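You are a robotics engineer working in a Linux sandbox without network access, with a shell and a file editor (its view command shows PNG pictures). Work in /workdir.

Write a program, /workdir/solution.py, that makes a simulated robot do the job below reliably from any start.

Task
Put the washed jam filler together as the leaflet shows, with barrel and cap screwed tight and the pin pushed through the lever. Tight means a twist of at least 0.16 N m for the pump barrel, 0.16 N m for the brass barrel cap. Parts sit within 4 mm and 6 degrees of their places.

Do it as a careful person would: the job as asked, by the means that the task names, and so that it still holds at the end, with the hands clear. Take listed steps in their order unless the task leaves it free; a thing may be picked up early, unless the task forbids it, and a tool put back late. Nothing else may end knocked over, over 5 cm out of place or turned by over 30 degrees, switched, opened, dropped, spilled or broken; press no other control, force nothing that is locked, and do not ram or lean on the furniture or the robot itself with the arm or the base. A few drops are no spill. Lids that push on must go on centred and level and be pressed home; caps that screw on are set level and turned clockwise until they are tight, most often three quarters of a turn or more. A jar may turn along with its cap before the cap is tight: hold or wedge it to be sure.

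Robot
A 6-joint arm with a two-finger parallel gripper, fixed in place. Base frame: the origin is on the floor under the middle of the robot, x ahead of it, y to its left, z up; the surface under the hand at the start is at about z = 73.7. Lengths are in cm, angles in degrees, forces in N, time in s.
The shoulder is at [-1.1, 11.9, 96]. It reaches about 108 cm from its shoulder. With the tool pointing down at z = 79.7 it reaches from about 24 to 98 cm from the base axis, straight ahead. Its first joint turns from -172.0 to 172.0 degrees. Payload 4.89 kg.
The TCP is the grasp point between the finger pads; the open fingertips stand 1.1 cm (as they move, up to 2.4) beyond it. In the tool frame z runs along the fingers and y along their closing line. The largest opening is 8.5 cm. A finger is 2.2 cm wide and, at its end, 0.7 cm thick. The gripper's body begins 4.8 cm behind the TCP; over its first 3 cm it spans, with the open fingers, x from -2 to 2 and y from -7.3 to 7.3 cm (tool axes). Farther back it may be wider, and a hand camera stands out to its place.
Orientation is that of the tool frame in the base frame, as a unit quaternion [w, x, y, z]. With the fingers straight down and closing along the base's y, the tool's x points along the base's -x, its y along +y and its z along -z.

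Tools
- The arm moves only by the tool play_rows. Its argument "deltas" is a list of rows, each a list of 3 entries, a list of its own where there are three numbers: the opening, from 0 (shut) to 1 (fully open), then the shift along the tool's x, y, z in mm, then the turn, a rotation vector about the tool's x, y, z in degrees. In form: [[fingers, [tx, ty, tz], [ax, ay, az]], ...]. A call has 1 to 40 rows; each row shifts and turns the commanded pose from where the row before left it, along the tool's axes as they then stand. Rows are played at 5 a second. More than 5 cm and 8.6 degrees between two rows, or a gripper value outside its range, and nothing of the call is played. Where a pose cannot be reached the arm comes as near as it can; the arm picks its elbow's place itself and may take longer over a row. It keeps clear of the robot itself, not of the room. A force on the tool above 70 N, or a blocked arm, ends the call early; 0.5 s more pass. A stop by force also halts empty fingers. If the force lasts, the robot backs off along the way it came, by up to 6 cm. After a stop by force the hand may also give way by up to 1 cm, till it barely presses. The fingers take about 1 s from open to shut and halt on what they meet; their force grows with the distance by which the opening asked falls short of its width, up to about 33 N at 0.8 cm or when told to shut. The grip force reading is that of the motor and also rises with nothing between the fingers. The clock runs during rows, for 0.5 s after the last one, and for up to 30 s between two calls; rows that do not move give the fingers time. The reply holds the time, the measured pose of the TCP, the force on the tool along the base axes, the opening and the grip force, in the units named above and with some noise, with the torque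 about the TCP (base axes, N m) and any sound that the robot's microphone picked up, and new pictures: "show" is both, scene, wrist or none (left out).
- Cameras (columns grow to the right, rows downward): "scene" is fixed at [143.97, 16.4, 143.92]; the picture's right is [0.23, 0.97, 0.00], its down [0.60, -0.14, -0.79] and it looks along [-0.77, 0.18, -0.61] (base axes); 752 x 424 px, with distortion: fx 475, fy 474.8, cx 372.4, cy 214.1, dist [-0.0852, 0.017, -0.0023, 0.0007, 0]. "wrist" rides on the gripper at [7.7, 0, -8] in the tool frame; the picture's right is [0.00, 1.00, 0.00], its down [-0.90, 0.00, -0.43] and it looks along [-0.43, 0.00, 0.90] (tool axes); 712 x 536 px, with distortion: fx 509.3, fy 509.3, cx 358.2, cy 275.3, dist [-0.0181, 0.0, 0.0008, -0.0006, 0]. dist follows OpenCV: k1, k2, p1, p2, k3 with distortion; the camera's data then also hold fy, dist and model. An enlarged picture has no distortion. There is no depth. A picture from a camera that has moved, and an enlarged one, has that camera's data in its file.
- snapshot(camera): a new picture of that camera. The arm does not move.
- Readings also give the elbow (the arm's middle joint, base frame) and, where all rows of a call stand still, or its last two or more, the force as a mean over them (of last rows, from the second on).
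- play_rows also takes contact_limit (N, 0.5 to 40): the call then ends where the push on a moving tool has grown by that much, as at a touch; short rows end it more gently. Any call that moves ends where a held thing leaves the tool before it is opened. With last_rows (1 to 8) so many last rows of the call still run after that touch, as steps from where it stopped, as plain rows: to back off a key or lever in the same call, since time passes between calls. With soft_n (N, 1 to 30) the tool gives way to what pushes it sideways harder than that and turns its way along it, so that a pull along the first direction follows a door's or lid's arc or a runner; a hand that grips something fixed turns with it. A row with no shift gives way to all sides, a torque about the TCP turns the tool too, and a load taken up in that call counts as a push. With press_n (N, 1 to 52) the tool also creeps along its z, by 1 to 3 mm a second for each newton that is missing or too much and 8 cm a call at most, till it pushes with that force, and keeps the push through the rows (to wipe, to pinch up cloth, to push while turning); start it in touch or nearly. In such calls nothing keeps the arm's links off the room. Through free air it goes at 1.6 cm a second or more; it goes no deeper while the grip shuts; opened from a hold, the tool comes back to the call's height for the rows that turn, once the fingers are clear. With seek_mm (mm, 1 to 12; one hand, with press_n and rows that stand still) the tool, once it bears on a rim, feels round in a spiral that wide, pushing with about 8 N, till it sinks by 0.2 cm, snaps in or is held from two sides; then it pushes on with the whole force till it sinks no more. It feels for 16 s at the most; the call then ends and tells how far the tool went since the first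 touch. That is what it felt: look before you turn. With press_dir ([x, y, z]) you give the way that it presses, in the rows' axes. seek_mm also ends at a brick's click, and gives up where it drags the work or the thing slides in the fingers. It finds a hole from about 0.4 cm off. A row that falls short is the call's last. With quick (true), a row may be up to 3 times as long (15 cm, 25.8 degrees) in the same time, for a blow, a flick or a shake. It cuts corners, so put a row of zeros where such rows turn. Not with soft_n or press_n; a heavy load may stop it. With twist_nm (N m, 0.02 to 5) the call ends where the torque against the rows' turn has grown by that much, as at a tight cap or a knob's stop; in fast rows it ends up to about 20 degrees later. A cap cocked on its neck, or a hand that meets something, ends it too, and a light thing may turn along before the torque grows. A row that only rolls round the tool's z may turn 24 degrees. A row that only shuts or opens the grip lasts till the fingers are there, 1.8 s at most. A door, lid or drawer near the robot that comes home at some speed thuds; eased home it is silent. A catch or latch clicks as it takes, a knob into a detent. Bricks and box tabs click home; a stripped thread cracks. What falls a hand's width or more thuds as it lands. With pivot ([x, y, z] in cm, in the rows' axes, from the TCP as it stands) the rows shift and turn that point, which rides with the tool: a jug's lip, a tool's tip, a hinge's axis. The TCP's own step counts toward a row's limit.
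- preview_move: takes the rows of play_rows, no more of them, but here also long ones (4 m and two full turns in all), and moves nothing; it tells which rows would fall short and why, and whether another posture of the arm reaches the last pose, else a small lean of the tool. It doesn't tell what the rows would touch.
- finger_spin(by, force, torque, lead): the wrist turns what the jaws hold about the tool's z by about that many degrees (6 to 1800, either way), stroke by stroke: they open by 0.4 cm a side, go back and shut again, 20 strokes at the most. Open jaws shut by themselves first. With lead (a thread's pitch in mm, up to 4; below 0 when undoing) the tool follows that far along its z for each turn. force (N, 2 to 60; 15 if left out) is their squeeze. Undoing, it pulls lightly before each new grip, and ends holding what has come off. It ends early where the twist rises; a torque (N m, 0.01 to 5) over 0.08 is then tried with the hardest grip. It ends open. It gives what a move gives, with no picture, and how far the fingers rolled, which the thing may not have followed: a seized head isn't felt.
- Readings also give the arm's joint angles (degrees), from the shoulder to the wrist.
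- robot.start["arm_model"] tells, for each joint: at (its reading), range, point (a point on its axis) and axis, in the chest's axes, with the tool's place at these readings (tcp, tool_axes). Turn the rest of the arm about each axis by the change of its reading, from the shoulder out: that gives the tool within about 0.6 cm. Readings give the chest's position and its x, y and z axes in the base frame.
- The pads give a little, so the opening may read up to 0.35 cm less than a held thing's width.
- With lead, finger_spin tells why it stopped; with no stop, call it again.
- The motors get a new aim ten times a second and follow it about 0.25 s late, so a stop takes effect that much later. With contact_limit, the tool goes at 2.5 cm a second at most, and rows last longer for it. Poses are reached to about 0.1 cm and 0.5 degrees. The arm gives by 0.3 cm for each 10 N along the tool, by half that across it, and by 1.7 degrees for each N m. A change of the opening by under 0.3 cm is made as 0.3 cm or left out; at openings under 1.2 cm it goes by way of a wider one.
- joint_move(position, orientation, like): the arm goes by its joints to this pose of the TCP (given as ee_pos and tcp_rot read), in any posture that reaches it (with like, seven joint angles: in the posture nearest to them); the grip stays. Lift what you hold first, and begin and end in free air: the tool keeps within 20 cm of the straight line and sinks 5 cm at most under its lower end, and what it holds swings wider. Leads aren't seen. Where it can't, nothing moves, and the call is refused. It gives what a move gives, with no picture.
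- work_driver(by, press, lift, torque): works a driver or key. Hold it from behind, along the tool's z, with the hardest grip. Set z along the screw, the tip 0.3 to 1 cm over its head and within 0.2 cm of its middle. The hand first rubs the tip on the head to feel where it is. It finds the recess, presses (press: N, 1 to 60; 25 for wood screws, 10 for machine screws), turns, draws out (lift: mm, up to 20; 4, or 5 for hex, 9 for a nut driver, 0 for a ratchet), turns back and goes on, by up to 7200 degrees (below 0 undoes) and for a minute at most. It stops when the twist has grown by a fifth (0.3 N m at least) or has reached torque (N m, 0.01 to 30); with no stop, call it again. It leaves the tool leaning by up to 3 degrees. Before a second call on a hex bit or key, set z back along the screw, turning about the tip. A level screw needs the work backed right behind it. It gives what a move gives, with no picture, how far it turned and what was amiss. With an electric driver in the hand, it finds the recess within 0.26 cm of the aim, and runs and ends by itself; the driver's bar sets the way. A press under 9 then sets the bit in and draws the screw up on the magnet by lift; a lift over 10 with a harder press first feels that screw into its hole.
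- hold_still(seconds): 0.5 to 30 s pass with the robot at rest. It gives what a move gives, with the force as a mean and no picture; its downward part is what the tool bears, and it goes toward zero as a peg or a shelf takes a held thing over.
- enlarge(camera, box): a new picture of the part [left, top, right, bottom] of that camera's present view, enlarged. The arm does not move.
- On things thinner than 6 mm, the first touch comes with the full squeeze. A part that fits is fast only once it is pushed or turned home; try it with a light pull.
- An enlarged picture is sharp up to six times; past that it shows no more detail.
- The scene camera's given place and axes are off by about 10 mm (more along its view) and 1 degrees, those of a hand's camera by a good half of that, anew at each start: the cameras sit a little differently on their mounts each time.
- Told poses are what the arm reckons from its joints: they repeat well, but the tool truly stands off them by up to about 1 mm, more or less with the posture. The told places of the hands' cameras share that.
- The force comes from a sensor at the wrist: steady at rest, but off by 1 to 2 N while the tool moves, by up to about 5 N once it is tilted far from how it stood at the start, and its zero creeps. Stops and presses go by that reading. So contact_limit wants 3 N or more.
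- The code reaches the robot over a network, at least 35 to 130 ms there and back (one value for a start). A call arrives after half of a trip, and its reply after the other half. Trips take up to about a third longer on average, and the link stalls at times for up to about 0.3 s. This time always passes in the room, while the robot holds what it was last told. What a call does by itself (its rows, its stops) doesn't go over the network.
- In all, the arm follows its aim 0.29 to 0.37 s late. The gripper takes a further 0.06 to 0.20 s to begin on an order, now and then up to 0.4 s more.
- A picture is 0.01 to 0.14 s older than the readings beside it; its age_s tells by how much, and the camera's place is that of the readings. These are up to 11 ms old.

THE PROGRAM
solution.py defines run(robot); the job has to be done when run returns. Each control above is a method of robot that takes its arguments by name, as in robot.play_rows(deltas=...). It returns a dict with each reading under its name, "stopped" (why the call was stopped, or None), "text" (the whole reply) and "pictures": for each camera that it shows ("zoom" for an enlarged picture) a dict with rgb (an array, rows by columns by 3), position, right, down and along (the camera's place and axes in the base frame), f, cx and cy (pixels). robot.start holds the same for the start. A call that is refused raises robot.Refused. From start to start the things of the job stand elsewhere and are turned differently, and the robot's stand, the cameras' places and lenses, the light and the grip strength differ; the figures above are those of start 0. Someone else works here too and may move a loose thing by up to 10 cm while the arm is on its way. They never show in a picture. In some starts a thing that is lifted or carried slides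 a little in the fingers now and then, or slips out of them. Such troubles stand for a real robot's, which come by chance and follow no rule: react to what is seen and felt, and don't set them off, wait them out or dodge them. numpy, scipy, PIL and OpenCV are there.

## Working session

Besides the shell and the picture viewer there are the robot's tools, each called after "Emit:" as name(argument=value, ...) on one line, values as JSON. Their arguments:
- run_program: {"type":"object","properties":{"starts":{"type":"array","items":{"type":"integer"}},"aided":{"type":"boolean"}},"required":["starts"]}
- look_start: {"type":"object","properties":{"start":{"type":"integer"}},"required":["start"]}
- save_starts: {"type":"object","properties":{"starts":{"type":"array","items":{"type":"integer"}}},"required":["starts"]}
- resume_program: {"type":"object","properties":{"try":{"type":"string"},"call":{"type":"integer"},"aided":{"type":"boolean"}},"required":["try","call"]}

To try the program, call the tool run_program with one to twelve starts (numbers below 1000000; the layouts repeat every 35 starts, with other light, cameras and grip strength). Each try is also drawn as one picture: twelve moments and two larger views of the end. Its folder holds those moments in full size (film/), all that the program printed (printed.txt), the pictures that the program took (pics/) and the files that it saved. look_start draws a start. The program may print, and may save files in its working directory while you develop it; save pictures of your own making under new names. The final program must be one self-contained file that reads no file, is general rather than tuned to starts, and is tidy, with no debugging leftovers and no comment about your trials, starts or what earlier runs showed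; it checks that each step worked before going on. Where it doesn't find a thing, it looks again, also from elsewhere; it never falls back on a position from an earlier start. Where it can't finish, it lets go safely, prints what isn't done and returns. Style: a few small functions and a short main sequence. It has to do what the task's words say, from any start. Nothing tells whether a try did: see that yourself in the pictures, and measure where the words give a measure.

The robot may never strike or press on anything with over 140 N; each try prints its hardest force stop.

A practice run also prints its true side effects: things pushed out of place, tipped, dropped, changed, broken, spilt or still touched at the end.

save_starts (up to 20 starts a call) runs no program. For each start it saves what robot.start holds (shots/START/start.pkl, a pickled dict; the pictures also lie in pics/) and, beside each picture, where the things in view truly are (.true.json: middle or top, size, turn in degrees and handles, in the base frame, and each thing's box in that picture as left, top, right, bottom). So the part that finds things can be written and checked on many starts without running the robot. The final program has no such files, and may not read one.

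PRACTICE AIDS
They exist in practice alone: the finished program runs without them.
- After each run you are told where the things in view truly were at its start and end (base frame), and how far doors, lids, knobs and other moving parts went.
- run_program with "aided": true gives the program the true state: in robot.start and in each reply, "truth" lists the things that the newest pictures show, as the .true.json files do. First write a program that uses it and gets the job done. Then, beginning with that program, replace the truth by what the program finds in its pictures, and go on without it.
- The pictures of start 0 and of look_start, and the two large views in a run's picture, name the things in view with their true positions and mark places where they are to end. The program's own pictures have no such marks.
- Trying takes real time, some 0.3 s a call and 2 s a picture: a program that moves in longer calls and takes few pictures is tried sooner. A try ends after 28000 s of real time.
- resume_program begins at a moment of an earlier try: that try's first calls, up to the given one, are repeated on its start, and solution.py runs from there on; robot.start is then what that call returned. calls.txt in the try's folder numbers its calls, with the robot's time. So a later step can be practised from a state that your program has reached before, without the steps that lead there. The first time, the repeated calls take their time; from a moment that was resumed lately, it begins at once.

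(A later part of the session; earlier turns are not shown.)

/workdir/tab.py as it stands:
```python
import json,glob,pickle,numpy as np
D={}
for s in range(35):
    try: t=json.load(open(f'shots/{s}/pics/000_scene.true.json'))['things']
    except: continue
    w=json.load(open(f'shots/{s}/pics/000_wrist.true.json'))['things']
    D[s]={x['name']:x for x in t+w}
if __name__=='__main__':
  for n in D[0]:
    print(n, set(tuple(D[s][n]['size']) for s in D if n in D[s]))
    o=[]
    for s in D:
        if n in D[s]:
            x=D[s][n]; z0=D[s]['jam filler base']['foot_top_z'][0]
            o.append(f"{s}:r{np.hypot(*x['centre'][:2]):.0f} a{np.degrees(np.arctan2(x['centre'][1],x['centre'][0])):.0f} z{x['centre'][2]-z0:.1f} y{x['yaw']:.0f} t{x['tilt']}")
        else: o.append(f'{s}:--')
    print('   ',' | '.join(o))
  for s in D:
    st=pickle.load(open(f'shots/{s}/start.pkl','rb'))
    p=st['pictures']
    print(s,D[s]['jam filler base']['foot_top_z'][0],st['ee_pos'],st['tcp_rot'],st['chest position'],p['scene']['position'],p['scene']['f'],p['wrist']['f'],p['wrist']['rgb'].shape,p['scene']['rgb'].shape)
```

Emit:
run_program(starts=[0,6], aided=true)

```text
start 0: the program ran to its end; ended at 363 s after 244 calls; force stops 0; side effects: none; picture: runs/006_start0/film.png
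truly, at the start (base frame, cm): jam filler base middle [72.3, 34.6, 82.9], turned 127.0 degrees; black drip pan middle [43.0, 67.5, 74.6], turned -149.0 degrees; filling nozzle middle [94.5, 27.6, 75.4], turned 121.0 degrees; red valve middle [55.0, 60.6, 75.3], turned -129.0 degrees; pump spring middle [38.0, 60.8, 75.5], turned -99.0 degrees; white piston middle [51.9, 34.8, 76.5], turned 46.0 degrees; pump lever middle [90.4, 14.5, 76.3], turned 125.0 degrees; pivot pin middle [89.3, -3.2, 74.5], turned -43.0 degrees; jam hopper middle [61.2, 8.8, 79.7], turned -87.0 degrees; orange hopper lid middle [75.3, -0.4, 75.4], turned 137.0 degrees; pump barrel middle [57.0, 44.9, 76.2], turned 106.0 degrees; brass barrel cap middle [67.9, 52.5, 74.6], turned -33.0 degrees; jam filler leaflet middle [29.3, 37.7, 87.0], turned 130.0 degrees
truly, at the end (base frame, cm): jam filler base middle [72.3, 34.6, 82.9], turned 127.0 degrees; black drip pan middle [43.0, 67.5, 74.6], turned -149.0 degrees; filling nozzle middle [94.5, 27.6, 75.4], turned 121.0 degrees; red valve middle [55.0, 60.6, 75.3], turned -129.0 degrees; pump spring middle [38.0, 60.8, 75.5], turned -99.0 degrees; white piston middle [51.9, 34.8, 76.5], turned 46.0 degrees; pump lever middle [90.4, 14.5, 76.3], turned 125.0 degrees; pivot pin middle [89.3, -3.2, 74.5], turned -43.0 degrees; jam hopper middle [61.2, 8.8, 79.7], turned -87.0 degrees; orange hopper lid middle [75.3, -0.4, 75.4], turned 137.0 degrees; pump barrel middle [57.0, 44.9, 76.2], turned 106.0 degrees; brass barrel cap middle [67.9, 52.5, 74.6], turned -33.0 degrees; jam filler leaflet middle [29.3, 37.7, 87.0], turned 130.0 degrees
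0 black drip pan 141.0 60 5
1 black drip pan 200 8 11
2 black drip pan -149.0 25 16
3 black drip pan -59.0 60 22
4 black drip pan 31.0 25 28
5 filling nozzle 231.0 60 35
6 filling nozzle 200 8 41
7 filling nozzle 391.0 5 48
8 red valve 51.0 25 54
9 red valve 141.0 72 60
10 red valve 200 8 67
11 red valve -129.0 25 72
12 red valve -39.0 45 77
13 pump spring -9.0 72 83
14 pump spring -99.0 5 89
15 pump spring 200 8 94
16 pump spring 151.0 60 100
17 pump spring 101.0 45 105
18 white piston 66.0 60 110
19 white piston 226.0 5 116
20 pump lever 305.0 5 122
21 pump lever 215.0 60 127
22 pump lever 200 8 132
23 pump lever 125.0 45 138
24 pump lever 395.0 5 144
25 pivot pin 47.0 25 148
26 pivot pin 157.0 60 155
27 pivot pin 200 8 160
28 pivot pin 227.0 72 166
29 pivot pin -43.0 25 172
30 jam hopper -87.0 72 178
31 jam hopper 203.0 60 184
32 jam hopper 200 8 189
33 jam hopper 93.0 45 195
34 jam hopper 23.0 60 200
35 orange hopper lid 427.0 60 205
36 orange hopper lid 137.0 45 210
37 orange hopper lid 200 8 216
38 orange hopper lid 227.0 72 222
39 orange hopper lid 297.0 60 228
40 pump barrel 376.0 25 234
41 pump barrel 286.0 25 241
42 pump barrel 200 8 246
43 pump barrel 196.0 25 251
44 pump barrel 106.0 60 257
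45 brass barrel cap 57.0 25 262
46 brass barrel cap 147.0 72 267
47 brass barrel cap 200 8 273
48 brass barrel cap -33.0 5 279

start 6: the program ran to its end; ended at 351 s after 234 calls; force stops 0; side effects: none; picture: runs/006_start6/film.png
truly, at the start (base frame, cm): jam filler base middle [62.1, 36.5, 83.3], turned 131.0 degrees; black drip pan middle [39.9, 45.1, 75.0], turned 41.0 degrees; filling nozzle middle [84.9, 10.1, 75.9], turned 151.0 degrees; red valve middle [61.5, 51.3, 75.7], turned 112.0 degrees; pump spring middle [47.0, 65.5, 75.9], turned 62.0 degrees; white piston middle [52.6, 55.7, 77.0], turned 114.0 degrees; pump lever middle [74.6, 29.2, 75.1], turned -131.0 degrees; pivot pin middle [87.0, 33.1, 74.9], turned -134.0 degrees; jam hopper middle [48.3, 16.9, 80.1], turned -107.0 degrees; orange hopper lid middle [59.9, -0.7, 75.8], turned -72.0 degrees; pump barrel middle [33.6, 63.4, 76.6], turned 93.0 degrees; brass barrel cap middle [50.5, 42.6, 75.0], turned -138.0 degrees; jam filler leaflet middle [22.6, 38.1, 87.4], turned 136.0 degrees
truly, at the end (base frame, cm): jam filler base middle [62.1, 36.5, 83.3], turned 131.0 degrees; black drip pan middle [39.9, 45.1, 75.0], turned 41.0 degrees; filling nozzle middle [84.9, 10.1, 75.9], turned 151.0 degrees; red valve middle [61.5, 51.3, 75.7], turned 112.0 degrees; pump spring middle [47.0, 65.5, 75.9], turned 62.0 degrees; white piston middle [52.6, 55.7, 77.0], turned 114.0 degrees; pump lever middle [74.6, 29.2, 75.1], turned -131.0 degrees; pivot pin middle [87.0, 33.1, 74.9], turned -134.0 degrees; jam hopper middle [48.3, 16.9, 80.1], turned -107.0 degrees; orange hopper lid middle [59.9, -0.7, 75.8], turned -72.0 degrees; pump barrel middle [33.6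, 63.4, 76.6], turned 93.0 degrees; brass barrel cap middle [50.5, 42.6, 75.0], turned -138.0 degrees; jam filler leaflet middle [22.6, 38.1, 87.4], turned 136.0 degrees; green hopper stand middle [65.1, 15.8, 74.8], turned 131.0 degrees
0 black drip pan 61.0 60 6
1 black drip pan 111.0 60 11
2 black drip pan 200 8 18
3 black drip pan 221.0 5 22
4 filling nozzle 331.0 25 28
5 filling nozzle 241.0 72 35
6 filling nozzle 200 8 40
7 filling nozzle 171.0 60 46
8 filling nozzle 441.0 45 52
9 red valve 132.0 60 58
10 red valve 182.0 45 64
11 red valve 200 8 69
12 red valve 292.0 5 75
13 pump spring 332.0 45 80
14 pump spring 262.0 45 86
15 pump spring 200 8 91
16 pump spring 152.0 72 97
17 pump spring 62.0 25 103
18 white piston 134.0 60 109
19 white piston 184.0 45 114
20 white piston 200 8 119
21 white piston 294.0 25 124
22 white piston 384.0 25 130
23 pump lever -61.0 60 136
24 pump lever -111.0 60 142
25 pump lever 139.0 5 148
26 pivot pin 46.0 5 154
27 pivot pin 136.0 25 160
28 pivot pin -134.0 72 167
29 pivot pin -44.0 5 174
30 jam hopper -17.0 60 179
31 jam hopper -107.0 72 185
32 jam hopper 200 8 191
33 jam hopper 163.0 5 195
34 jam hopper 53.0 45 201
35 orange hopper lid 18.0 60 206
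36 orange hopper lid 108.0 45 212
37 orange hopper lid 200 8 218
38 orange hopper lid 198.0 60 223
39 orange hopper lid -72.0 72 230
40 pump barrel 363.0 60 238
41 pump barrel 273.0 25 244
42 pump barrel 200 8 250
43 pump barrel 183.0 25 254
44 pump barrel 113.0 45 259
45 brass barrel cap 132.0 72 265
46 brass barrel cap -48.0 5 272
```

```bash
ls /workdir/runs/006_start0
```

```text
calls.txt
close.pkl
film
film.png
pics
printed.txt
solution.py
```

```bash
cd /workdir; cat > show.py <<'E'
import numpy as np, cv2
def grid(ims,cols,out,scale=1.0,labels=None):
    ims=[cv2.resize(np.ascontiguousarray(np.clip(i,0,255).astype(np.uint8)),None,fx=scale,fy=scale,interpolation=cv2.INTER_AREA) for i in ims]
    h=max(i.shape[0] for i in ims); w=max(i.shape[1] for i in ims); rows=(len(ims)+cols-1)//cols
    M=np.zeros((h*rows,w*cols,3),np.uint8)
    for k,i in enumerate(ims):
        if i.ndim==2: i=np.dstack([i]*3)
        i=i.copy(); t=str(labels[k]) if labels is not None else str(k)
        cv2.rectangle(i,(0,0),(8*len(t)+4,15),(0,0,0),-1); cv2.putText(i,t,(2,12),0,.42,(255,255,0),1,cv2.LINE_AA)
        M[k//cols*h:k//cols*h+i.shape[0],k%cols*w:k%cols*w+i.shape[1]]=i
    cv2.imwrite(out,M[...,::-1])
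E
python3 -c "
import pickle; from show import *
A=pickle.load(open('runs/006_start0/close.pkl','rb'));B=pickle.load(open('runs/006_start6/close.pkl','rb'))
sel=[A[i] for i in (0,2,5,9,13,18,21,22,28,30,32,38,41,44,46,47)]+[B[i] for i in (5,18,23,28)]
grid([s[1]['rgb'][::-1,::-1] for s in sel],5,'v/a.png',.55)
print({k:v for k,v in A[0][1].items() if k!='rgb'})"
```

```text
{'position': array([21.53, 85.01, 90.62]), 'right': array([ 0.6289,  0.7775, -0.0013]), 'down': array([ 0.3892, -0.3135,  0.8662]), 'along': array([ 0.6731, -0.5452, -0.4997]), 'f': 1574.2, 'cx': 359.3, 'cy': 270.3, 'age_s': 0.047}
```

View /workdir/v/a.png

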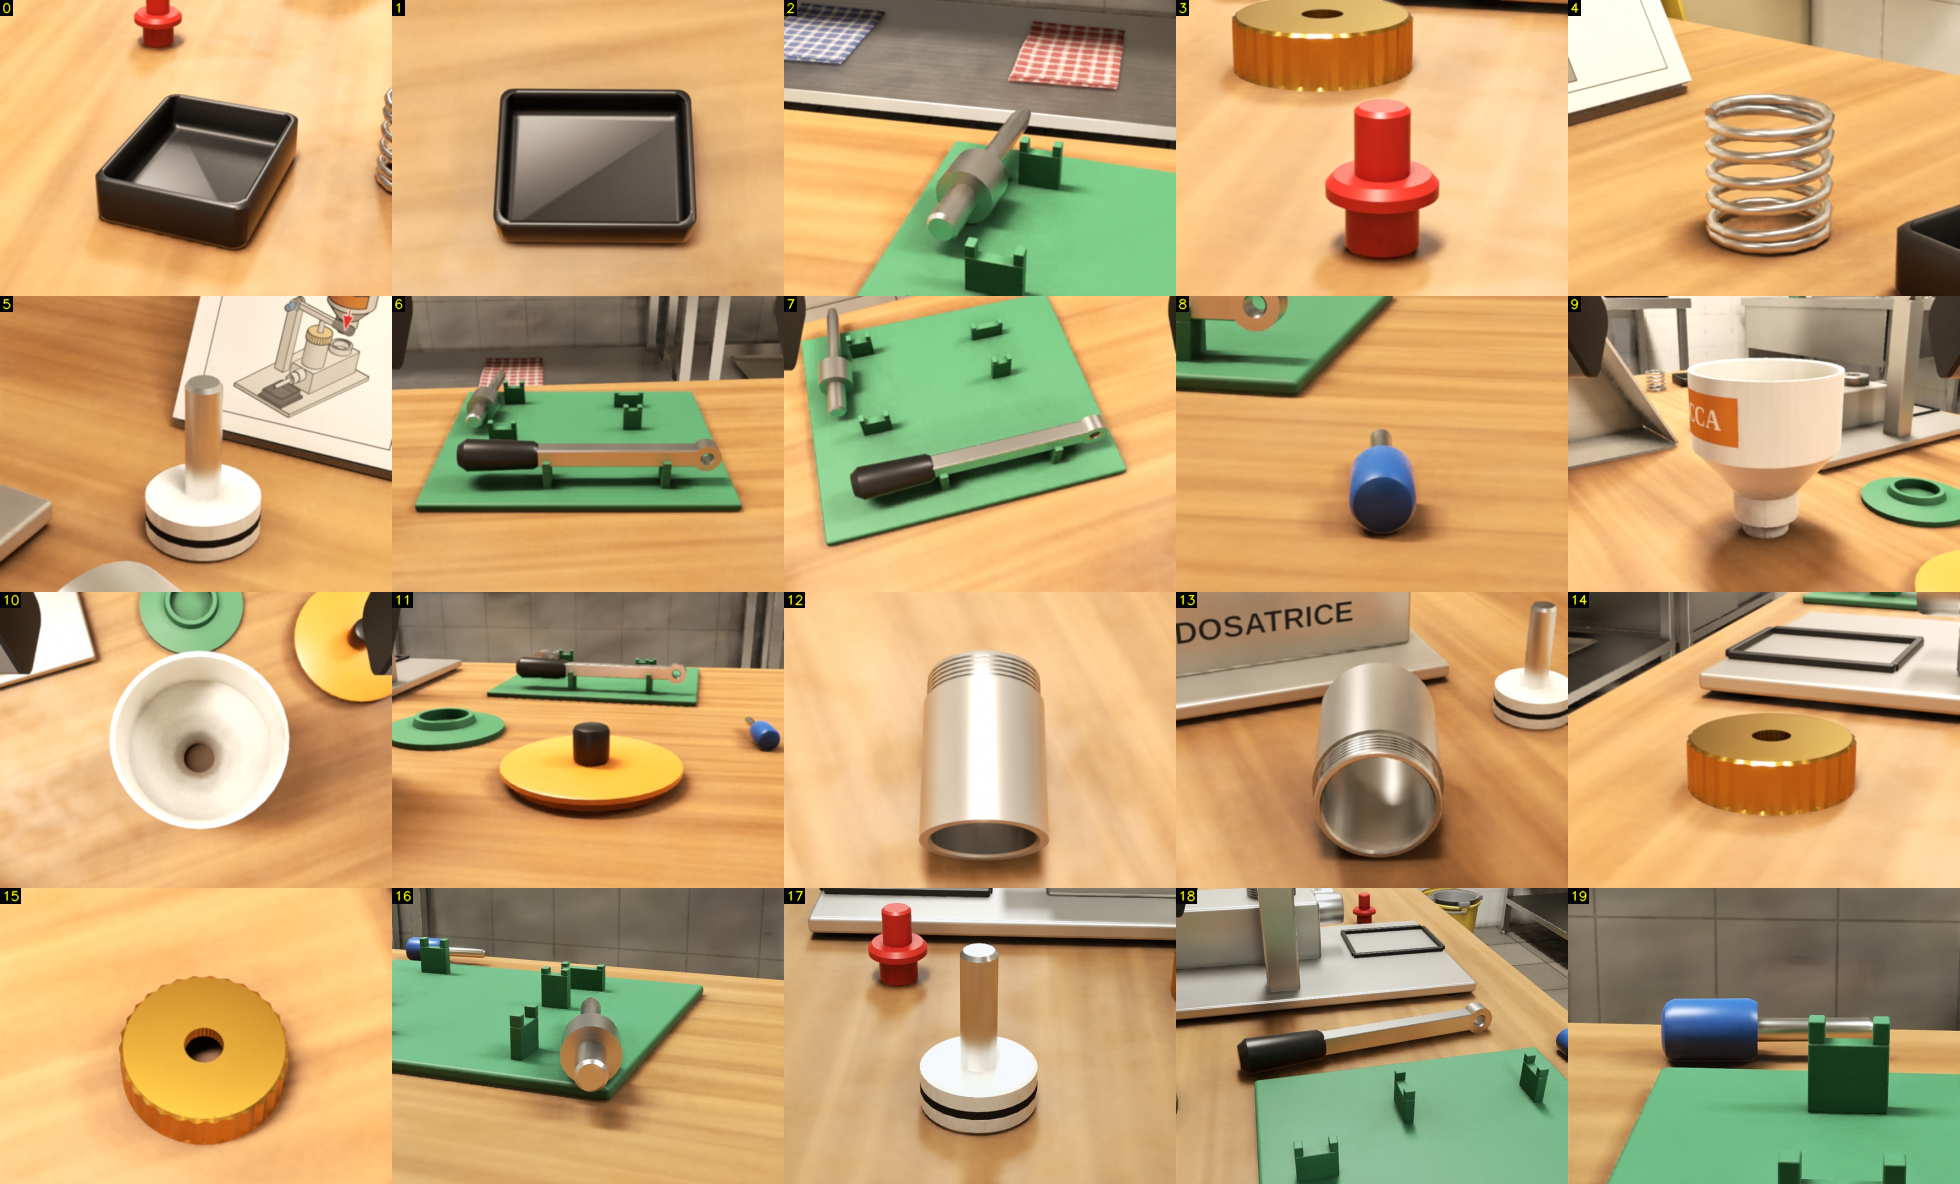

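```bash
cd /workdir; cat > src/a_geometry.py <<'E'
"""Puts the jam filler together. Lengths are in cm, angles in degrees, forces in N.

Every part has a small solid model. The models are fitted to the edges in the cameras' pictures to
tell where a part lies or how it sits in the fingers, and they keep the arm's moves clear.
"""
import functools
import itertools

import cv2
import numpy as np
from scipy.spatial.transform import Rotation

X, Y, Z = np.eye(3)


class Failed(Exception):
    """A step did not work out."""


# ---------------------------------------------------------------- poses

def unit(v):
    return np.asarray(v, float) / (np.linalg.norm(v, axis=-1, keepdims=True) + 1e-12)


def pose(rotation=np.eye(3), place=(0, 0, 0)):
    T = np.eye(4)
    T[:3, :3], T[:3, 3] = rotation, place
    return T


def shift(*place):
    return pose(place=np.hstack(place))


def turn(axis, degrees, about=(0, 0, 0)):
    R = cv2.Rodrigues(unit(axis) * np.radians(degrees))[0]
    return pose(R, about - R @ about)


def inv(T):
    return pose(T[:3, :3].T, -T[:3, :3].T @ T[:3, 3])


def apply(T, points):
    return np.asarray(points) @ T[:3, :3].T + T[:3, 3]


def rotvec(T):
    return Rotation.from_matrix(T[:3, :3]).as_rotvec()


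def angle(a, b):
    return float(np.degrees(np.arccos(np.clip(unit(a) @ unit(b), -1, 1))))


def apart(A, B):
    """Distance and angle between two poses."""
    cosine = (np.sum(A[:3, :3] * B[:3, :3]) - 1) / 2
    return np.linalg.norm(A[:3, 3] - B[:3, 3]), np.degrees(np.arccos(np.clip(cosine, -1, 1)))


def heading(degrees):
    return np.array([np.cos(np.radians(degrees)), np.sin(np.radians(degrees)), 0])


def frame(place, z, y):
    """The pose with this z axis and a y axis as near to y as can be."""
    x = unit(np.cross(y, z))
    return pose(np.c_[x, np.cross(unit(z), x), unit(z)], place)


def swing(a, b, about=(0, 0, 0)):
    """The least turn that takes direction a to direction b."""
    return turn(np.cross(a, b) + 1e-9 * np.cross(a, [1, 2, 3]), angle(a, b), about)


def between(A, B, step, step_degrees):
    """Poses on the straight way from A (left out) to B."""
    length, degrees = apart(A, B)
    count, axis = int(max(length / step, degrees / step_degrees)) + 1, rotvec(inv(A) @ B)
    return [shift((B - A)[:3, 3] * k) @ A @ turn(axis, degrees * k) for k in np.arange(1, count + 1) / count]


# ---------------------------------------------------------------- solids

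class Solid:
    """A profile of (radius, height) points, anticlockwise, swept round a point or a rectangle."""

    def __init__(self, profile, colour, half=(0, 0), at=np.eye(4), drawn=True):
        self.profile, self.half = np.array(profile, float), np.array(half, float)
        self.colour, self.at, self.back, self.drawn = colour, at, inv(at), drawn
        self.sides = np.roll(self.profile, -1, 0) - self.profile
        self.normals = unit(self.sides[:, ::-1] * [1, -1])
        low, high = self.profile.min(0), self.profile.max(0)
        self.middle = apply(at, [0, 0, (low[1] + high[1]) / 2])
        self.radius = np.hypot(np.linalg.norm(half) + high[0], (high[1] - low[1]) / 2)

    @functools.cached_property
    def _field(self):
        """The signed distance to the profile, as a table with its first cell and cell size."""
        cell = max(0.02, np.ptp(self.profile, axis=0).max() / 400)
        low = np.array([0, self.profile[:, 1].min()]) - 0.5
        corners = np.where((self.profile[:, :1] == 0) & [True, False], -1, self.profile)
        inside = np.zeros(((self.profile.max(0) + 0.5 - low) / cell).astype(int)[::-1], np.uint8)
        cv2.fillPoly(inside, [np.round((corners - low) / cell).astype(np.int32)], 1)
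        depth = np.maximum(cv2.distanceTransform(inside, cv2.DIST_L2, 5) - 1, 0)
        return (cv2.distanceTransform(1 - inside, cv2.DIST_L2, 5) - depth) * cell, low, cell

    def distance(self, points):
        table, low, cell = self._field
        p = apply(self.back, points)
        out = np.maximum(np.abs(p[:, :2]) - self.half, 0)
        r, z = (np.hypot(out[:, 0], out[:, 1]) - low[0]) / cell, (p[:, 2] - low[1]) / cell
        i, j = np.minimum(r, table.shape[1] - 1), np.clip(z, 0, table.shape[0] - 1)
        near = table[(j + 0.5).astype(int), (i + 0.5).astype(int)]
        beyond = np.hypot(r - i, z - j) * cell
        return np.where(beyond > 0, np.sqrt(near ** 2 + beyond * (beyond + 1)), near)

    def ring(self, radius, spacing):
        """Points of the swept outline at this radius, and their outward directions."""
        count = max(4, 4 * round(2 * np.pi * radius / spacing / 4))
        a = (np.arange(count) + 0.5) * 2 * np.pi / count
        outward = np.c_[np.cos(a), np.sin(a)]
        feet, outward = [np.sign(outward) * self.half], [outward]
        for k, sign in itertools.product((0, 1), (-1, 1)):
            count = round(2 * self.half[1 - k] / spacing)
            along = ((np.arange(count) + 0.5) / max(count, 1) * 2 - 1)[:, None] * np.eye(2)[1 - k]
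            feet.append((along + sign * np.eye(2)[k]) * self.half)
            outward.append(np.tile(sign * np.eye(2)[k], (count, 1)))
        return np.vstack(feet) + radius * np.vstack(outward), np.vstack(outward)

    @functools.lru_cache(256)
    def skin(self, spacing, start=0.0):
        """Points all over the surface, and their normals."""
        points, normals = [], []
        for corner, side, normal in zip(self.profile, self.sides, self.normals):
            count = int(np.ceil(np.linalg.norm(side) / spacing - start))
            for r, z in corner + np.outer((np.arange(count) + start) / max(count, 1), side):
                if r > 0:
                    xy, out = self.ring(r, spacing)
                    points.append(np.c_[xy, np.full(len(xy), z)])
                    normals.append(np.c_[out * normal[0], np.full(len(xy), normal[1])])
            if (corner[0] == 0) != (corner[0] + side[0] == 0):
                x, y = np.meshgrid(*[np.linspace(-h, h, int(2 * h / spacing) + 3)[1:-1] for h in self.half])
                points.append(np.c_[x.ravel(), y.ravel(), np.full(x.size, corner[1])])
                normals.append(np.tile([0, 0, normal[1]], (x.size, 1)))
        return apply(self.at, np.vstack(points)), np.vstack(normals) @ self.at[:3, :3].T

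    @functools.lru_cache(256)
    def _rims(self, spacing):
        """Per point of the profile's swept corners: place, tangent, both normals, sharpness."""
        rows = []
        for (r, z), after, before in zip(self.profile, self.normals, np.roll(self.normals, 1, 0)):
            if r > 0:
                xy, out = self.ring(r, spacing if self.half.any() else min(spacing, r * 0.6))
                one = np.ones(len(xy))
                row = np.c_[xy, z * one, -out[:, 1], out[:, 0], 0 * one, out * before[0], before[1] * one,
                            out * after[0], after[1] * one, (before @ after < 0.8) * one]
                rows.append(row[4:] if self.half.any() and r < spacing else row)
        return np.split(np.vstack(rows), [3, 6, 9, 12], axis=1)

    def edges(self, eye, spacing):
        """Points and tangents of the creases and outlines that face the eye."""
        eye = apply(self.back, eye)
        p, tangent, before, after, sharp = self._rims(spacing)
        one, other = np.sum((eye - p) * before, 1) > 0, np.sum((eye - p) * after, 1) > 0
        keep = (one != other) | (one & (sharp[:, 0] > 0))
        points, tangents = [p[keep]], [tangent[keep]]
        feet = {(a * self.half[0], b * self.half[1]) for a in (-1, 1) for b in (-1, 1)}
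        for corner, side, normal in zip(self.profile, self.sides, self.normals):
            count = round(np.hypot(*side) / spacing)
            if count == 0 or abs(normal[0]) < 0.1 or corner[0] == 0:
                continue
            r, z = (corner + np.outer((np.arange(count) + 0.5) / count, side)).T
            for foot, sign in itertools.product(feet, (-1, 1)):
                ex, ey = eye[:2] - foot
                cosine = (corner @ normal - eye[2] * normal[1]) / (normal[0] * np.hypot(ex, ey) + 1e-9)
                if abs(cosine) < 1:
                    a = np.arctan2(ey, ex) + sign * np.arccos(cosine)
                    out = np.array([np.cos(a), np.sin(a)])
                    if min(out * foot) >= 0:
                        points.append(np.column_stack([foot + r[:, None] * out, z]))
                        tangents.append(np.tile(unit([*(out * side[0]), side[1]]), (count, 1)))
        return apply(self.at, np.vstack(points)), np.vstack(tangents) @ self.at[:3, :3].T


def rod(outline, colour, **more):
    """A turned solid without a bore."""
    return Solid([(0, outline[0][1]), *outline, (0, outline[-1][1])], colour, **more)


def tube(inner, outer, low, high, colour, **more):
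    return Solid([(inner, low), (outer, low), (outer, high), (inner, high)], colour, **more)


def block(xs, ys, zs, colour, at=np.eye(4), drawn=True):
    return rod([(0.03, min(zs)), (0.03, max(zs))], colour, half=(np.ptp(xs) / 2 - 0.03, np.ptp(ys) / 2 - 0.03),
               at=at @ shift(np.mean(xs), np.mean(ys), 0), drawn=drawn)


class Shape:
    """Solids that are fixed to each other."""

    def __init__(self, *solids):
        self.solids = solids
        points = self.points(1.0)
        self.middle = (points.min(0) + points.max(0)) / 2
        self.radius = np.linalg.norm(points - self.middle, axis=1).max()

    @functools.lru_cache(128)
    def points(self, spacing):
        return np.vstack([solid.skin(spacing)[0] for solid in self.solids])

    def distance(self, points):
        return np.min([solid.distance(points) for solid in self.solids], axis=0)

    def hides(self, points, eye):
        """Which points lie behind this shape as seen from the eye."""
        ray = unit(eye - points)
        nearest = np.sum((self.middle - points) * ray, 1)
        chord = self.radius ** 2 - np.sum((points + ray * nearest[:, None] - self.middle) ** 2, 1)
        half = np.sqrt(np.maximum(chord, 0))
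        gone = np.maximum(nearest - half, 0.08)
        end = np.minimum(nearest + half, np.linalg.norm(eye - points, axis=1))
        hidden, live = np.zeros(len(points), bool), np.flatnonzero(gone < end)
        while len(live):
            d = self.distance(points[live] + ray[live] * gone[live, None])
            hidden[live] = d < -0.015
            gone[live] += np.maximum(d, np.clip(gone[live] * 0.3, 0.06, 0.25))
            live = live[~hidden[live] & (gone[live] < end[live])]
        return hidden

    def edges(self, eye, spacing):
        found = [solid.edges(eye, spacing) for solid in self.solids if solid.drawn]
        points, tangents = (np.vstack(column) for column in zip(*found))
        seen = ~self.hides(points, eye)
        return points[seen], tangents[seen]
E
cat > exp/fitdev.py <<'E'
exec(open('/workdir/src/a_geometry.py').read())
import pickle, json, glob, sys, time
sys.path.insert(0,'/workdir')
from show import grid
class Body:
    def __init__(s,shape,T,sigma,on_tool=False): s.shape=shape; s.T=T.copy(); s.prior=T.copy(); s.sigma=np.array(sigma,float); s.on_tool=on_tool
CAM=pose(Rotation.from_matrix(np.c_[[0,1,0],[-0.9031,0,-0.4294],[-0.4294,0,0.9031]]).as_matrix(),[7.66,0,-7.95])
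class View:
    def __init__(s,pic,cam):
        s.cam=cam; s.told=pose(Rotation.from_matrix(np.c_[pic['right'],pic['down'],pic['along']]).as_matrix(),pic['position'])
        s.f=pic['f']; s.c=np.array([pic['cx'],pic['cy']]); s.rgb=pic['rgb']; s.tool=s.told@inv(CAM)
        if 'dist' in pic:
            Km=np.array([[s.f,0,s.c[0]],[0,s.f,s.c[1]],[0,0,1]]); s.rgb=cv2.undistort(s.rgb,Km,np.array(pic['dist']))
        lab=cv2.GaussianBlur(cv2.cvtColor(s.rgb.astype(np.float32)/255,cv2.COLOR_RGB2Lab),(0,0),1.0)
        s.g=[cv2.Sobel(lab,-1,1,0,scale=1/8).astype(np.float16),cv2.Sobel(lab,-1,0,1,scale=1/8).astype(np.float16)]
    def to(s,b): return inv(s.told@s.cam.T)@(s.tool if b.on_tool else np.eye(4))@b.T
    def px(s,P): return P[:,:2]/P[:,2:]*s.f+s.c
    def ray(s,u,v):
        C=s.told@s.cam.T; return C[:3,3],unit(C[:3,:3]@[(u-s.c[0])/s.f,(v-s.c[1])/s.f,1])
def load(f):
    p=json.load(open(f.replace('.png','.json'))); p['rgb']=cv2.imread(f)[...,::-1].copy(); return p
def search(b,v,reach,spacing=None):
    M=v.to(b); sp=spacing or max(.12,round(b.shape.radius/25,2))
    P,D=b.shape.edges(inv(M)[:3,3],sp)
    Q=apply(M,P); uv=v.px(Q); t=v.px(apply(M,P+.01*D))-uv
    h,w=v.rgb.shape[:2]; ok=(Q[:,2]>2)&(uv>4).all(1)&(uv<[w-5,h-5]).all(1)
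    P,uv,t,Q=P[ok],uv[ok],unit(t[ok]),Q[ok]
    if len(P)<3: return None
    n=t[:,::-1]*[1,-1]; scale=v.f/np.median(Q[:,2]); R=int(reach*scale+4); o=np.arange(-R,R+1)
    m=(uv[:,None]+n[:,None]*o[None,:,None]).astype(np.float32)
    gx,gy=[cv2.remap(g.astype(np.float32),m,None,cv2.INTER_LINEAR) for g in v.g]
    gn=((gx*n[:,:1,None]+gy*n[:,1:,None])**2).sum(2); tot=(gx**2+gy**2).sum(2)+1e-6
    a=np.sqrt(gn); i,j=np.nonzero((a[:,1:-1]>a[:,:-2])&(a[:,1:-1]>=a[:,2:])&(a[:,1:-1]>.3)); j=j+1
    off=o[j]+.5*(a[i,j-1]-a[i,j+1])/(a[i,j-1]-2*a[i,j]+a[i,j+1])
    w=a[i,j]/(a[i,j]+2)*(gn[i,j]/tot[i,j])**6
    return dict(b=b,v=v,P=P,n=n,i=i,at=(uv*n).sum(1)[i]+off,w=w,scale=scale)
def fit(pairs,free,reaches=(.6,.2,.07)):
    for reach in reaches:
        S=[x for x in (search(b,v,reach) for b,v in pairs) if x]
        for sig in reach*np.array([.5,.5,.35,.25,.18,.18]):
            H=np.zeros((6*len(free),)*2); g=np.zeros(6*len(free))
            for k,b in enumerate(free):
                sg=np.r_[b.sigma[:3],np.radians(b.sigma[3:])]
                e=np.r_[b.T[:3,3]-b.prior[:3,3],rotvec(b.T@inv(b.prior))]/sg; J=np.kron(np.eye(2),b.T[:3,:3])/sg[:,None]
                H[6*k:6*k+6,6*k:6*k+6]+=J.T@J; g[6*k:6*k+6]-=J.T@e
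            for s in S:
                b,v=s['b'],s['v']; M=v.to(b); Q=apply(M,s['P']); n=s['n']
                r=s['at']-(v.px(Q)*n).sum(1)[s['i']]; sp=np.hypot(sig*s['scale'],.8)
                w=s['w']*np.exp(-.5*(r/sp)**2); W=np.bincount(s['i'],w,len(Q)); r=np.bincount(s['i'],w*r,len(Q))/(W+1e-9)
                s['sup']=W; s['r']=r; W=W/(W+.25)/np.hypot(.03*s['scale'],1)**2/max(1,len(Q)/100)
                G=np.c_[n,-(n*Q[:,:2]).sum(1)/Q[:,2]]*v.f/Q[:,2:]; J=np.zeros((len(Q),len(g)))
                if b in free: k=6*free.index(b); L=G@M[:3,:3]; J[:,k:k+6]=np.c_[L,np.cross(s['P'],L)]
                if v.cam in free: k=6*free.index(v.cam); J[:,k:k+6]=-np.c_[G,np.cross(Q,G)]
                H+=J.T@(J*W[:,None]); g+=J.T@(W*r)
            d=np.linalg.solve(H,g).reshape(-1,6)
            for b,x in zip(free,d): b.T=b.T@pose(cv2.Rodrigues(x[3:])[0],x[:3])
    return S
def draw(v,bodies,up=1,sp=None):
    im=cv2.resize(v.rgb,None,fx=up,fy=up,interpolation=cv2.INTER_CUBIC)
    for b in bodies:
        M=v.to(b); P,D=b.shape.edges(inv(M)[:3,3],sp or max(.1,round(b.shape.radius/40,2))); Q=apply(M,P)
        for u in v.px(Q[Q[:,2]>1]):
            if np.abs(u).max()<5000: cv2.circle(im,tuple(np.round(((u+.5)*up-.5)*16).astype(int)),12,(0,255,255),-1,cv2.LINE_AA,4)
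    return im
def tri(obs):
    A=np.zeros((3,3)); b=np.zeros(3)
    for v,x,y in obs:
        o,d=v.ray(x,y); M=np.eye(3)-np.outer(d,d); A+=M; b+=M@o
    return np.linalg.solve(A,b)
E
cat > exp/models0.py <<'E'
def torus(R,z,r): return Solid([(R+r*np.cos(a),z+r*np.sin(a)) for a in np.radians(np.arange(0,360,30))],'steel')
M={
'red valve':(lambda a,b,c,d,e,f,g,h,i:Shape(rod([(a-i,0),(a,i),(a,b),(c,b),(c,d),(e,f),(g,f),(g,h-.1),(g-.1,h)],'red')),[.8,1.2,1.2,1.4,1.0,1.6,.6,3.2,.1]),
'pump spring':(lambda R,r,z0,z1:Shape(torus(R,z0,r),torus(R,z1,r)),[1.7,.14,.14,3.46]),
'white piston':(lambda a,b,c,d,e,f:Shape(rod([(a-.1,0),(a,.1),(a,e)],'white'),rod([(a,e),(a,f)],'black'),rod([(a,f),(a,b)],'white'),rod([(c,b),(c,d-.1),(c-.1,d)],'steel')),[1.93,1.6,.6,5.7,.55,.95]),
'pump barrel':(lambda a,b,c,d,e,f:Shape(Solid([(a,0),(b,0),(b,c),(d,c),(d,e),(f,e)],'steel')),[2.05,2.45,6.0,2.3,7.0,2.05]),
'brass barrel cap':(lambda a,b,c,d:Shape(Solid([(2.35,0),(a,0),(a,b-d),(a-d,b),(c,b),(c,1.2),(2.35,1.2)],'brass')),[2.78,1.7,.65,.1]),
'orange hopper lid':(lambda a,b,c,d,e,f:Shape(rod([(a,0),(a,b),(c,b),(c,d)],'orange'),rod([(e,d),(e,f-.2),(e-.2,f)],'black')),[4.9,.7,5.4,1.0,1.1,3.3]),
'jam hopper':(lambda a,b,c,d,e,f,g,h,i:Shape(Solid([(i,0),(a,0),(a,b),(c,b),(c,d),(e,f),(e,g),(h,g),(h,f+.1),(i,d)],'white')),[1.75,1.2,2.3,3.6,5.2,7,12,4.95,1.2]),
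'filling nozzle':(lambda a,b,c,d,e,f,g,h:Shape(rod([(a-.1,0),(a,.1),(a,b),(c,b),(c,d),(e,d),(e,f),(g,h)],'steel')),[.65,2.0,1.15,4.2,.5,8.4,.3,9.6]),
'pivot pin':(lambda a,b,c,d,e:Shape(rod([(a-.12,0),(a,e),(a,b)],'steel'),rod([(c-.1,b),(c,b+.1),(c,d-.15),(c-.15,d)],'blue')),[.3,3.2,.8,5.4,.2]),
'black drip pan':(lambda a,b,c,d,e:Shape(Solid([(0,0),(.5,0),(.5,c),(d,c),(d,e),(0,e)],'black',half=(a,b))),[2.3,3.1,1.8,.2,.3]),
'pump lever':(lambda a,b,c,d,e,f,g,h,i:Shape(tube(a,b,-c,c,'steel',at=turn(X,90)),block((.85,e),(-i,i),(-d,d),'steel'),rod([(f,e),(g,h-.5),(g-.3,h)],'black',at=turn(Y,90))),[.35,.95,.5,.55,10.6,.85,1.05,15.45,.5]),
}
def true_pose(t):
    n=t['name']; T=shift(t['centre'])@turn(Z,t['yaw'])
    if n=='filling nozzle': return T@turn(X,90)@shift(0,0,-4.8)
    if n=='pivot pin': return T@turn(X,90)@shift(0,0,-2.7)
    if n=='pump lever': return T@shift(-7.25,0,0)
    if n=='pump barrel' and t['tilt']>80: return T@turn(Y,90)@shift(0,0,-3.5)
    return T@shift(0,0,-t['size'][2]/2)
E
cat > exp/m1.py <<'E'
exec(open('exp/fitdev.py').read()); exec(open('exp/models0.py').read())
from tab import D
out={}
for s in (0,6):
    A=pickle.load(open(f'runs/006_start{s}/close.pkl','rb'))
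    cam=Body(None,np.eye(4),[.6]*3+[.7]*3)
    B={n:Body(M[n][0](*M[n][1]),true_pose(D[s][n]),[.05,.05,.05,.5,.5,1]) for n in M}
    pairs=[(B[n],View(p,cam)) for n,p in A]
    t=time.time()
    fit([p for p,(n,_) in zip(pairs,A) if n in('red valve','white piston','orange hopper lid','black drip pan','brass barrel cap')],[cam],(1.5,.7,.3))
    fit(pairs,[cam]+list(B.values()),(.3,.1)); print(time.time()-t)
    print(cam.T[:3,3],np.degrees(rotvec(cam.T)))
    for n,b in B.items(): print(n,(b.T-b.prior)[:3,3].round(2))
    out[s]=(cam.T,{n:b.T for n,b in B.items()})
    if s==0: grid([draw(pairs[i][1],[pairs[i][0]])[::-1,::-1] for i in (0,6,9,13,18,21,27,30,38,41,46,47)],4,'v/a.png',.7)
    del pairs
pickle.dump(out,open('exp/m1.pkl','wb'))
E
python3 exp/m1.py
```

```text
1.83534836769104
[ 0.15691973  0.7024689  -0.43024681] [ 0.08758914  0.17328661 -0.08635579]
red valve [0.   0.02 0.05]
pump spring [ 0.03  0.01 -0.08]
white piston [-0.03 -0.1   0.04]
pump barrel [-0.04  0.   -0.02]
brass barrel cap [-0.01 -0.   -0.01]
orange hopper lid [-0.05 -0.05 -0.04]
jam hopper [-0.04  0.02  0.07]
filling nozzle [ 0.05 -0.04  0.06]
pivot pin [ 0.07  0.06 -0.02]
black drip pan [ 0.02 -0.03 -0.  ]
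pump lever [ 0.01  0.   -0.01]
1.8467772006988525
[ 0.24363881 -0.25870388 -0.08868968] [-0.13127066 -0.13983864 -0.2507928 ]
red valve [ 0.16 -0.04  0.1 ]
pump spring [ 0.05 -0.04 -0.03]
white piston [ 0.19 -0.01 -0.05]
pump barrel [ 0.13  0.03 -0.07]
brass barrel cap [ 0.12 -0.04  0.03]
orange hopper lid [ 0.07 -0.09 -0.09]
jam hopper [ 0.08 -0.07 -0.01]
filling nozzle [ 0.04 -0.07 -0.11]
pivot pin [ 0.22 -0.13 -0.02]
black drip pan [ 0.11 -0.04 -0.03]
pump lever [ 0.05 -0.15 -0.13]
```

View /workdir/v/a.png

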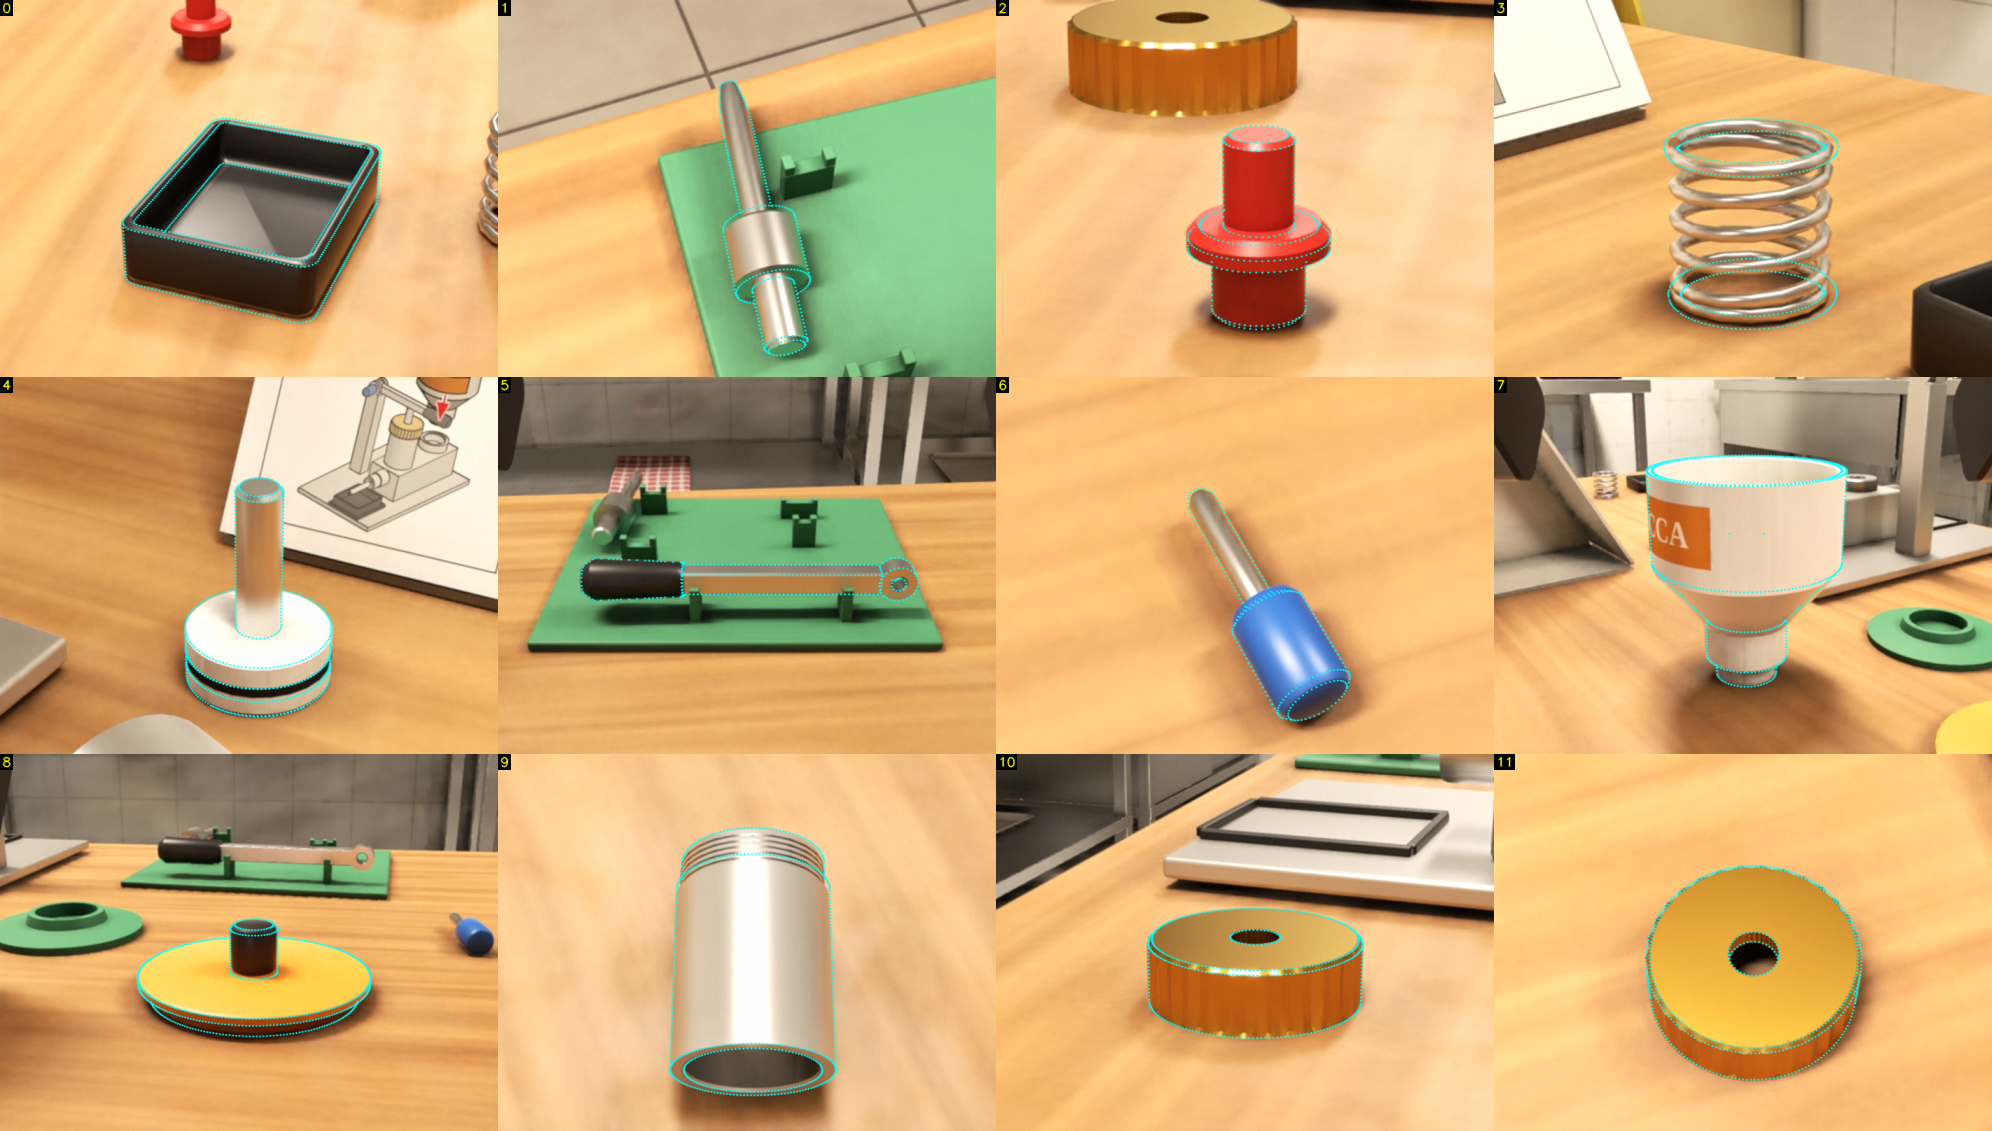

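```bash
cd /workdir; cat >> exp/fitdev.py <<'E'
from scipy.spatial import cKDTree
def fit_shape(make,x,pairs,reaches=(.25,.25,.15,.15,.1,.1,.06,.06,.05),vs=.03,prior=.15,sp=None):
    x=np.array(x,float); x0=x.copy(); n=len(x)
    bs=list({id(b):b for b,v in pairs}.values()); off=np.zeros((len(pairs),3))
    for reach in reaches:
        sh=make(*x); sp_=sp or max(.1,round(sh.radius/40,2)); alt=[make(*(x+.004*e)) for e in np.eye(n)]
        for b in bs: b.shape=sh
        fit(pairs,bs,(max(reach,.1),))
        N=n+3*len(pairs); H=np.diag(np.r_[np.full(n,prior**-2),np.full(N-n,vs**-2)]); g=-H@np.r_[x-x0,off.ravel()]; rms=[]
        for k,(b,v) in enumerate(pairs):
            c=Body(sh,shift(off[k])@b.T,b.sigma,b.on_tool); s=search(c,v,reach,sp_)
            if not s: continue
            Mx=v.to(c); P=s['P']; nn=s['n']; u=(v.px(apply(Mx,P))*nn).sum(1)
            r=s['at']-u[s['i']]; w=s['w']*np.exp(-.5*(r/np.hypot(reach*.4*s['scale'],.8))**2); W=np.bincount(s['i'],w,len(P)); r=np.bincount(s['i'],w*r,len(P))/(W+1e-9)
            W=W/(W+.25); rms.append(W.mean()); W=W/np.hypot(.03*s['scale'],1)**2; J=np.zeros((len(P),N))
            for j,a in enumerate(alt):
                P2=np.vstack([so.edges(inv(Mx)[:3,3],sp_)[0] for so in a.solids if so.drawn]); d,i=cKDTree(P2).query(P)
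                J[:,j]=np.where(d<.012,((v.px(apply(Mx,P2[i]))*nn).sum(1)-u)/.004,0)
            for j in range(3): J[:,n+3*k+j]=((v.px(apply(Mx,P+.001*c.T[j,:3]))*nn).sum(1)-u)/.001
            H+=J.T@(J*W[:,None]); g+=J.T@(W*r)
        d=np.linalg.solve(H,g); x+=d[:n]; off+=d[n:].reshape(-1,3)
    return x,off,np.mean(rms)
E
python3 - <<'E'
s=open('exp/models0.py').read()
s=s.replace("[1.7,.14,.14,3.46]","[1.6,.13,.14,3.46]").replace("[1.93,1.6,.6,5.7,.55,.95]","[1.93,1.6,.6,5.7,.6,1.0]")
s=s.replace("(lambda a,b,c,d,e:Shape(Solid([(0,0),(.5,0),(.5,c),(d,c),(d,e),(0,e)],'black',half=(a,b))),[2.3,3.1,1.8,.2,.3])","(lambda a,b,c,d,e,f:Shape(Solid([(0,0),(.5-f,0),(.5,f),(.5,c-.06),(.44,c),(d,c),(d,e),(0,e)],'black',half=(a,b))),[2.3,3.1,1.8,.2,.3,.1])")
s=s.replace("[.3,3.2,.8,5.4,.2]","[.3,3.1,.8,5.4,.2]")
open('exp/models0.py','w').write(s)
E
cat > exp/m2.py <<'E'
exec(open('exp/fitdev.py').read()); exec(open('exp/models0.py').read())
from tab import D
np.set_printoptions(precision=3,suppress=True,linewidth=150)
out=pickle.load(open('exp/m1.pkl','rb')); PR={}; cams={}; Bs={}
for s in (0,6):
    A=pickle.load(open(f'runs/006_start{s}/close.pkl','rb'))
    cam=cams[s]=Body(None,out[s][0],[.6]*3+[.7]*3)
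    B=Bs[s]={n:Body(M[n][0](*M[n][1]),out[s][1][n],[.15,.15,.1,.1,.1,1] if n!='pump lever' else [.15,.15,.1,2,2,2]) for n in M}
    PR[s]=[(n,B[n],View(p,cam)) for n,p in A]
X0={n:M[n][1] for n in M}; ims=[]
for it in range(2):
    for s in PR: fit([p[1:] for p in PR[s]],[cams[s]]+list(Bs[s].values()),(.2,.1)); print(cams[s].T[:3,3],np.degrees(rotvec(cams[s].T)))
    for n in M:
        pairs=[p[1:] for s in PR for p in PR[s] if p[0]==n]
        X0[n],off,q=fit_shape(M[n][0],X0[n],pairs,(.15,.15,.1,.1) if it==0 else (.1,.06,.06,.05))
        if it: print(n,X0[n],'off',off.std().round(3),q.round(2),[(Bs[s][n].T-true_pose(D[s][n]))[:3,3].round(2) for s in PR])
pickle.dump({s:(cams[s].T,{n:b.T for n,b in Bs[s].items()}) for s in PR},open('exp/m2.pkl','wb'))
sel=[PR[0][i] for i in (13,21,38,30)]+[PR[6][i] for i in (24,28)]
grid([draw(v,[b])[::-1,::-1] for n,b,v in sel],3,'v/a.png',.95)
E
time python3 exp/m2.py
```

```text
[ 0.177  0.733 -0.399] [ 0.144  0.139 -0.057]
[ 0.292 -0.299 -0.015] [-0.185 -0.225 -0.148]
[ 0.169  0.699 -0.392] [ 0.084  0.151 -0.015]
[ 0.282 -0.278 -0.031] [-0.14  -0.201 -0.005]
red valve [0.799 1.166 1.221 1.424 1.053 1.634 0.601 3.134 0.018] off 0.01 0.72 [array([0.01, 0.02, 0.1 ]), array([ 0.16, -0.04,  0.12])]
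pump spring [1.592 0.107 0.166 3.417] off 0.014 0.53 [array([ 0.07, -0.02, -0.09]), array([ 0.13, -0.06, -0.08])]
white piston [1.946 1.462 0.596 5.619 0.6   0.899] off 0.018 0.72 [array([-0.02, -0.09,  0.13]), array([ 0.2 , -0.01,  0.  ])]
pump barrel [2.104 2.453 5.961 2.275 7.005 2.101] off 0.023 0.63 [array([-0.05,  0.01, -0.03]), array([ 0.11,  0.04, -0.1 ])]
brass barrel cap [2.777 1.733 0.649 0.116] off 0.014 0.62 [array([-0.01, -0.  , -0.03]), array([ 0.13, -0.06, -0.02])]
orange hopper lid [4.798 0.62  5.408 0.924 1.049 3.275] off 0.035 0.61 [array([-0.05, -0.05,  0.05]), array([ 0.04, -0.08, -0.05])]
jam hopper [ 1.689  1.263  2.405  3.33   5.213  6.716 11.929  4.889  1.283] off 0.029 0.6 [array([-0.06, -0.01,  0.13]), array([ 0.07, -0.09,  0.02])]
filling nozzle [0.586 2.189 1.139 4.039 0.42  8.637 0.257 9.627] off 0.02 0.47 [array([ 0.01, -0.04,  0.09]), array([-0.05, -0.1 , -0.15])]
pivot pin [0.278 3.008 0.79  5.348 0.173] off 0.01 0.54 [array([ 0.05,  0.01, -0.02]), array([ 0.09, -0.01, -0.01])]
black drip pan [2.267 3.091 1.801 0.301 0.241 0.019] off 0.031 0.58 [array([ 0.06, -0.02,  0.03]), array([ 0.09, -0.09, -0.07])]
pump lever [ 0.424  0.894  0.495  0.573 10.542  0.874  1.012 15.497  0.461] off 0.014 0.61 [array([ 0.01, -0.03, -0.  ]), array([ 0.09, -0.14, -0.19])]
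real	0m29.593s
user	0m30.030s
sys	0m0.911s
```

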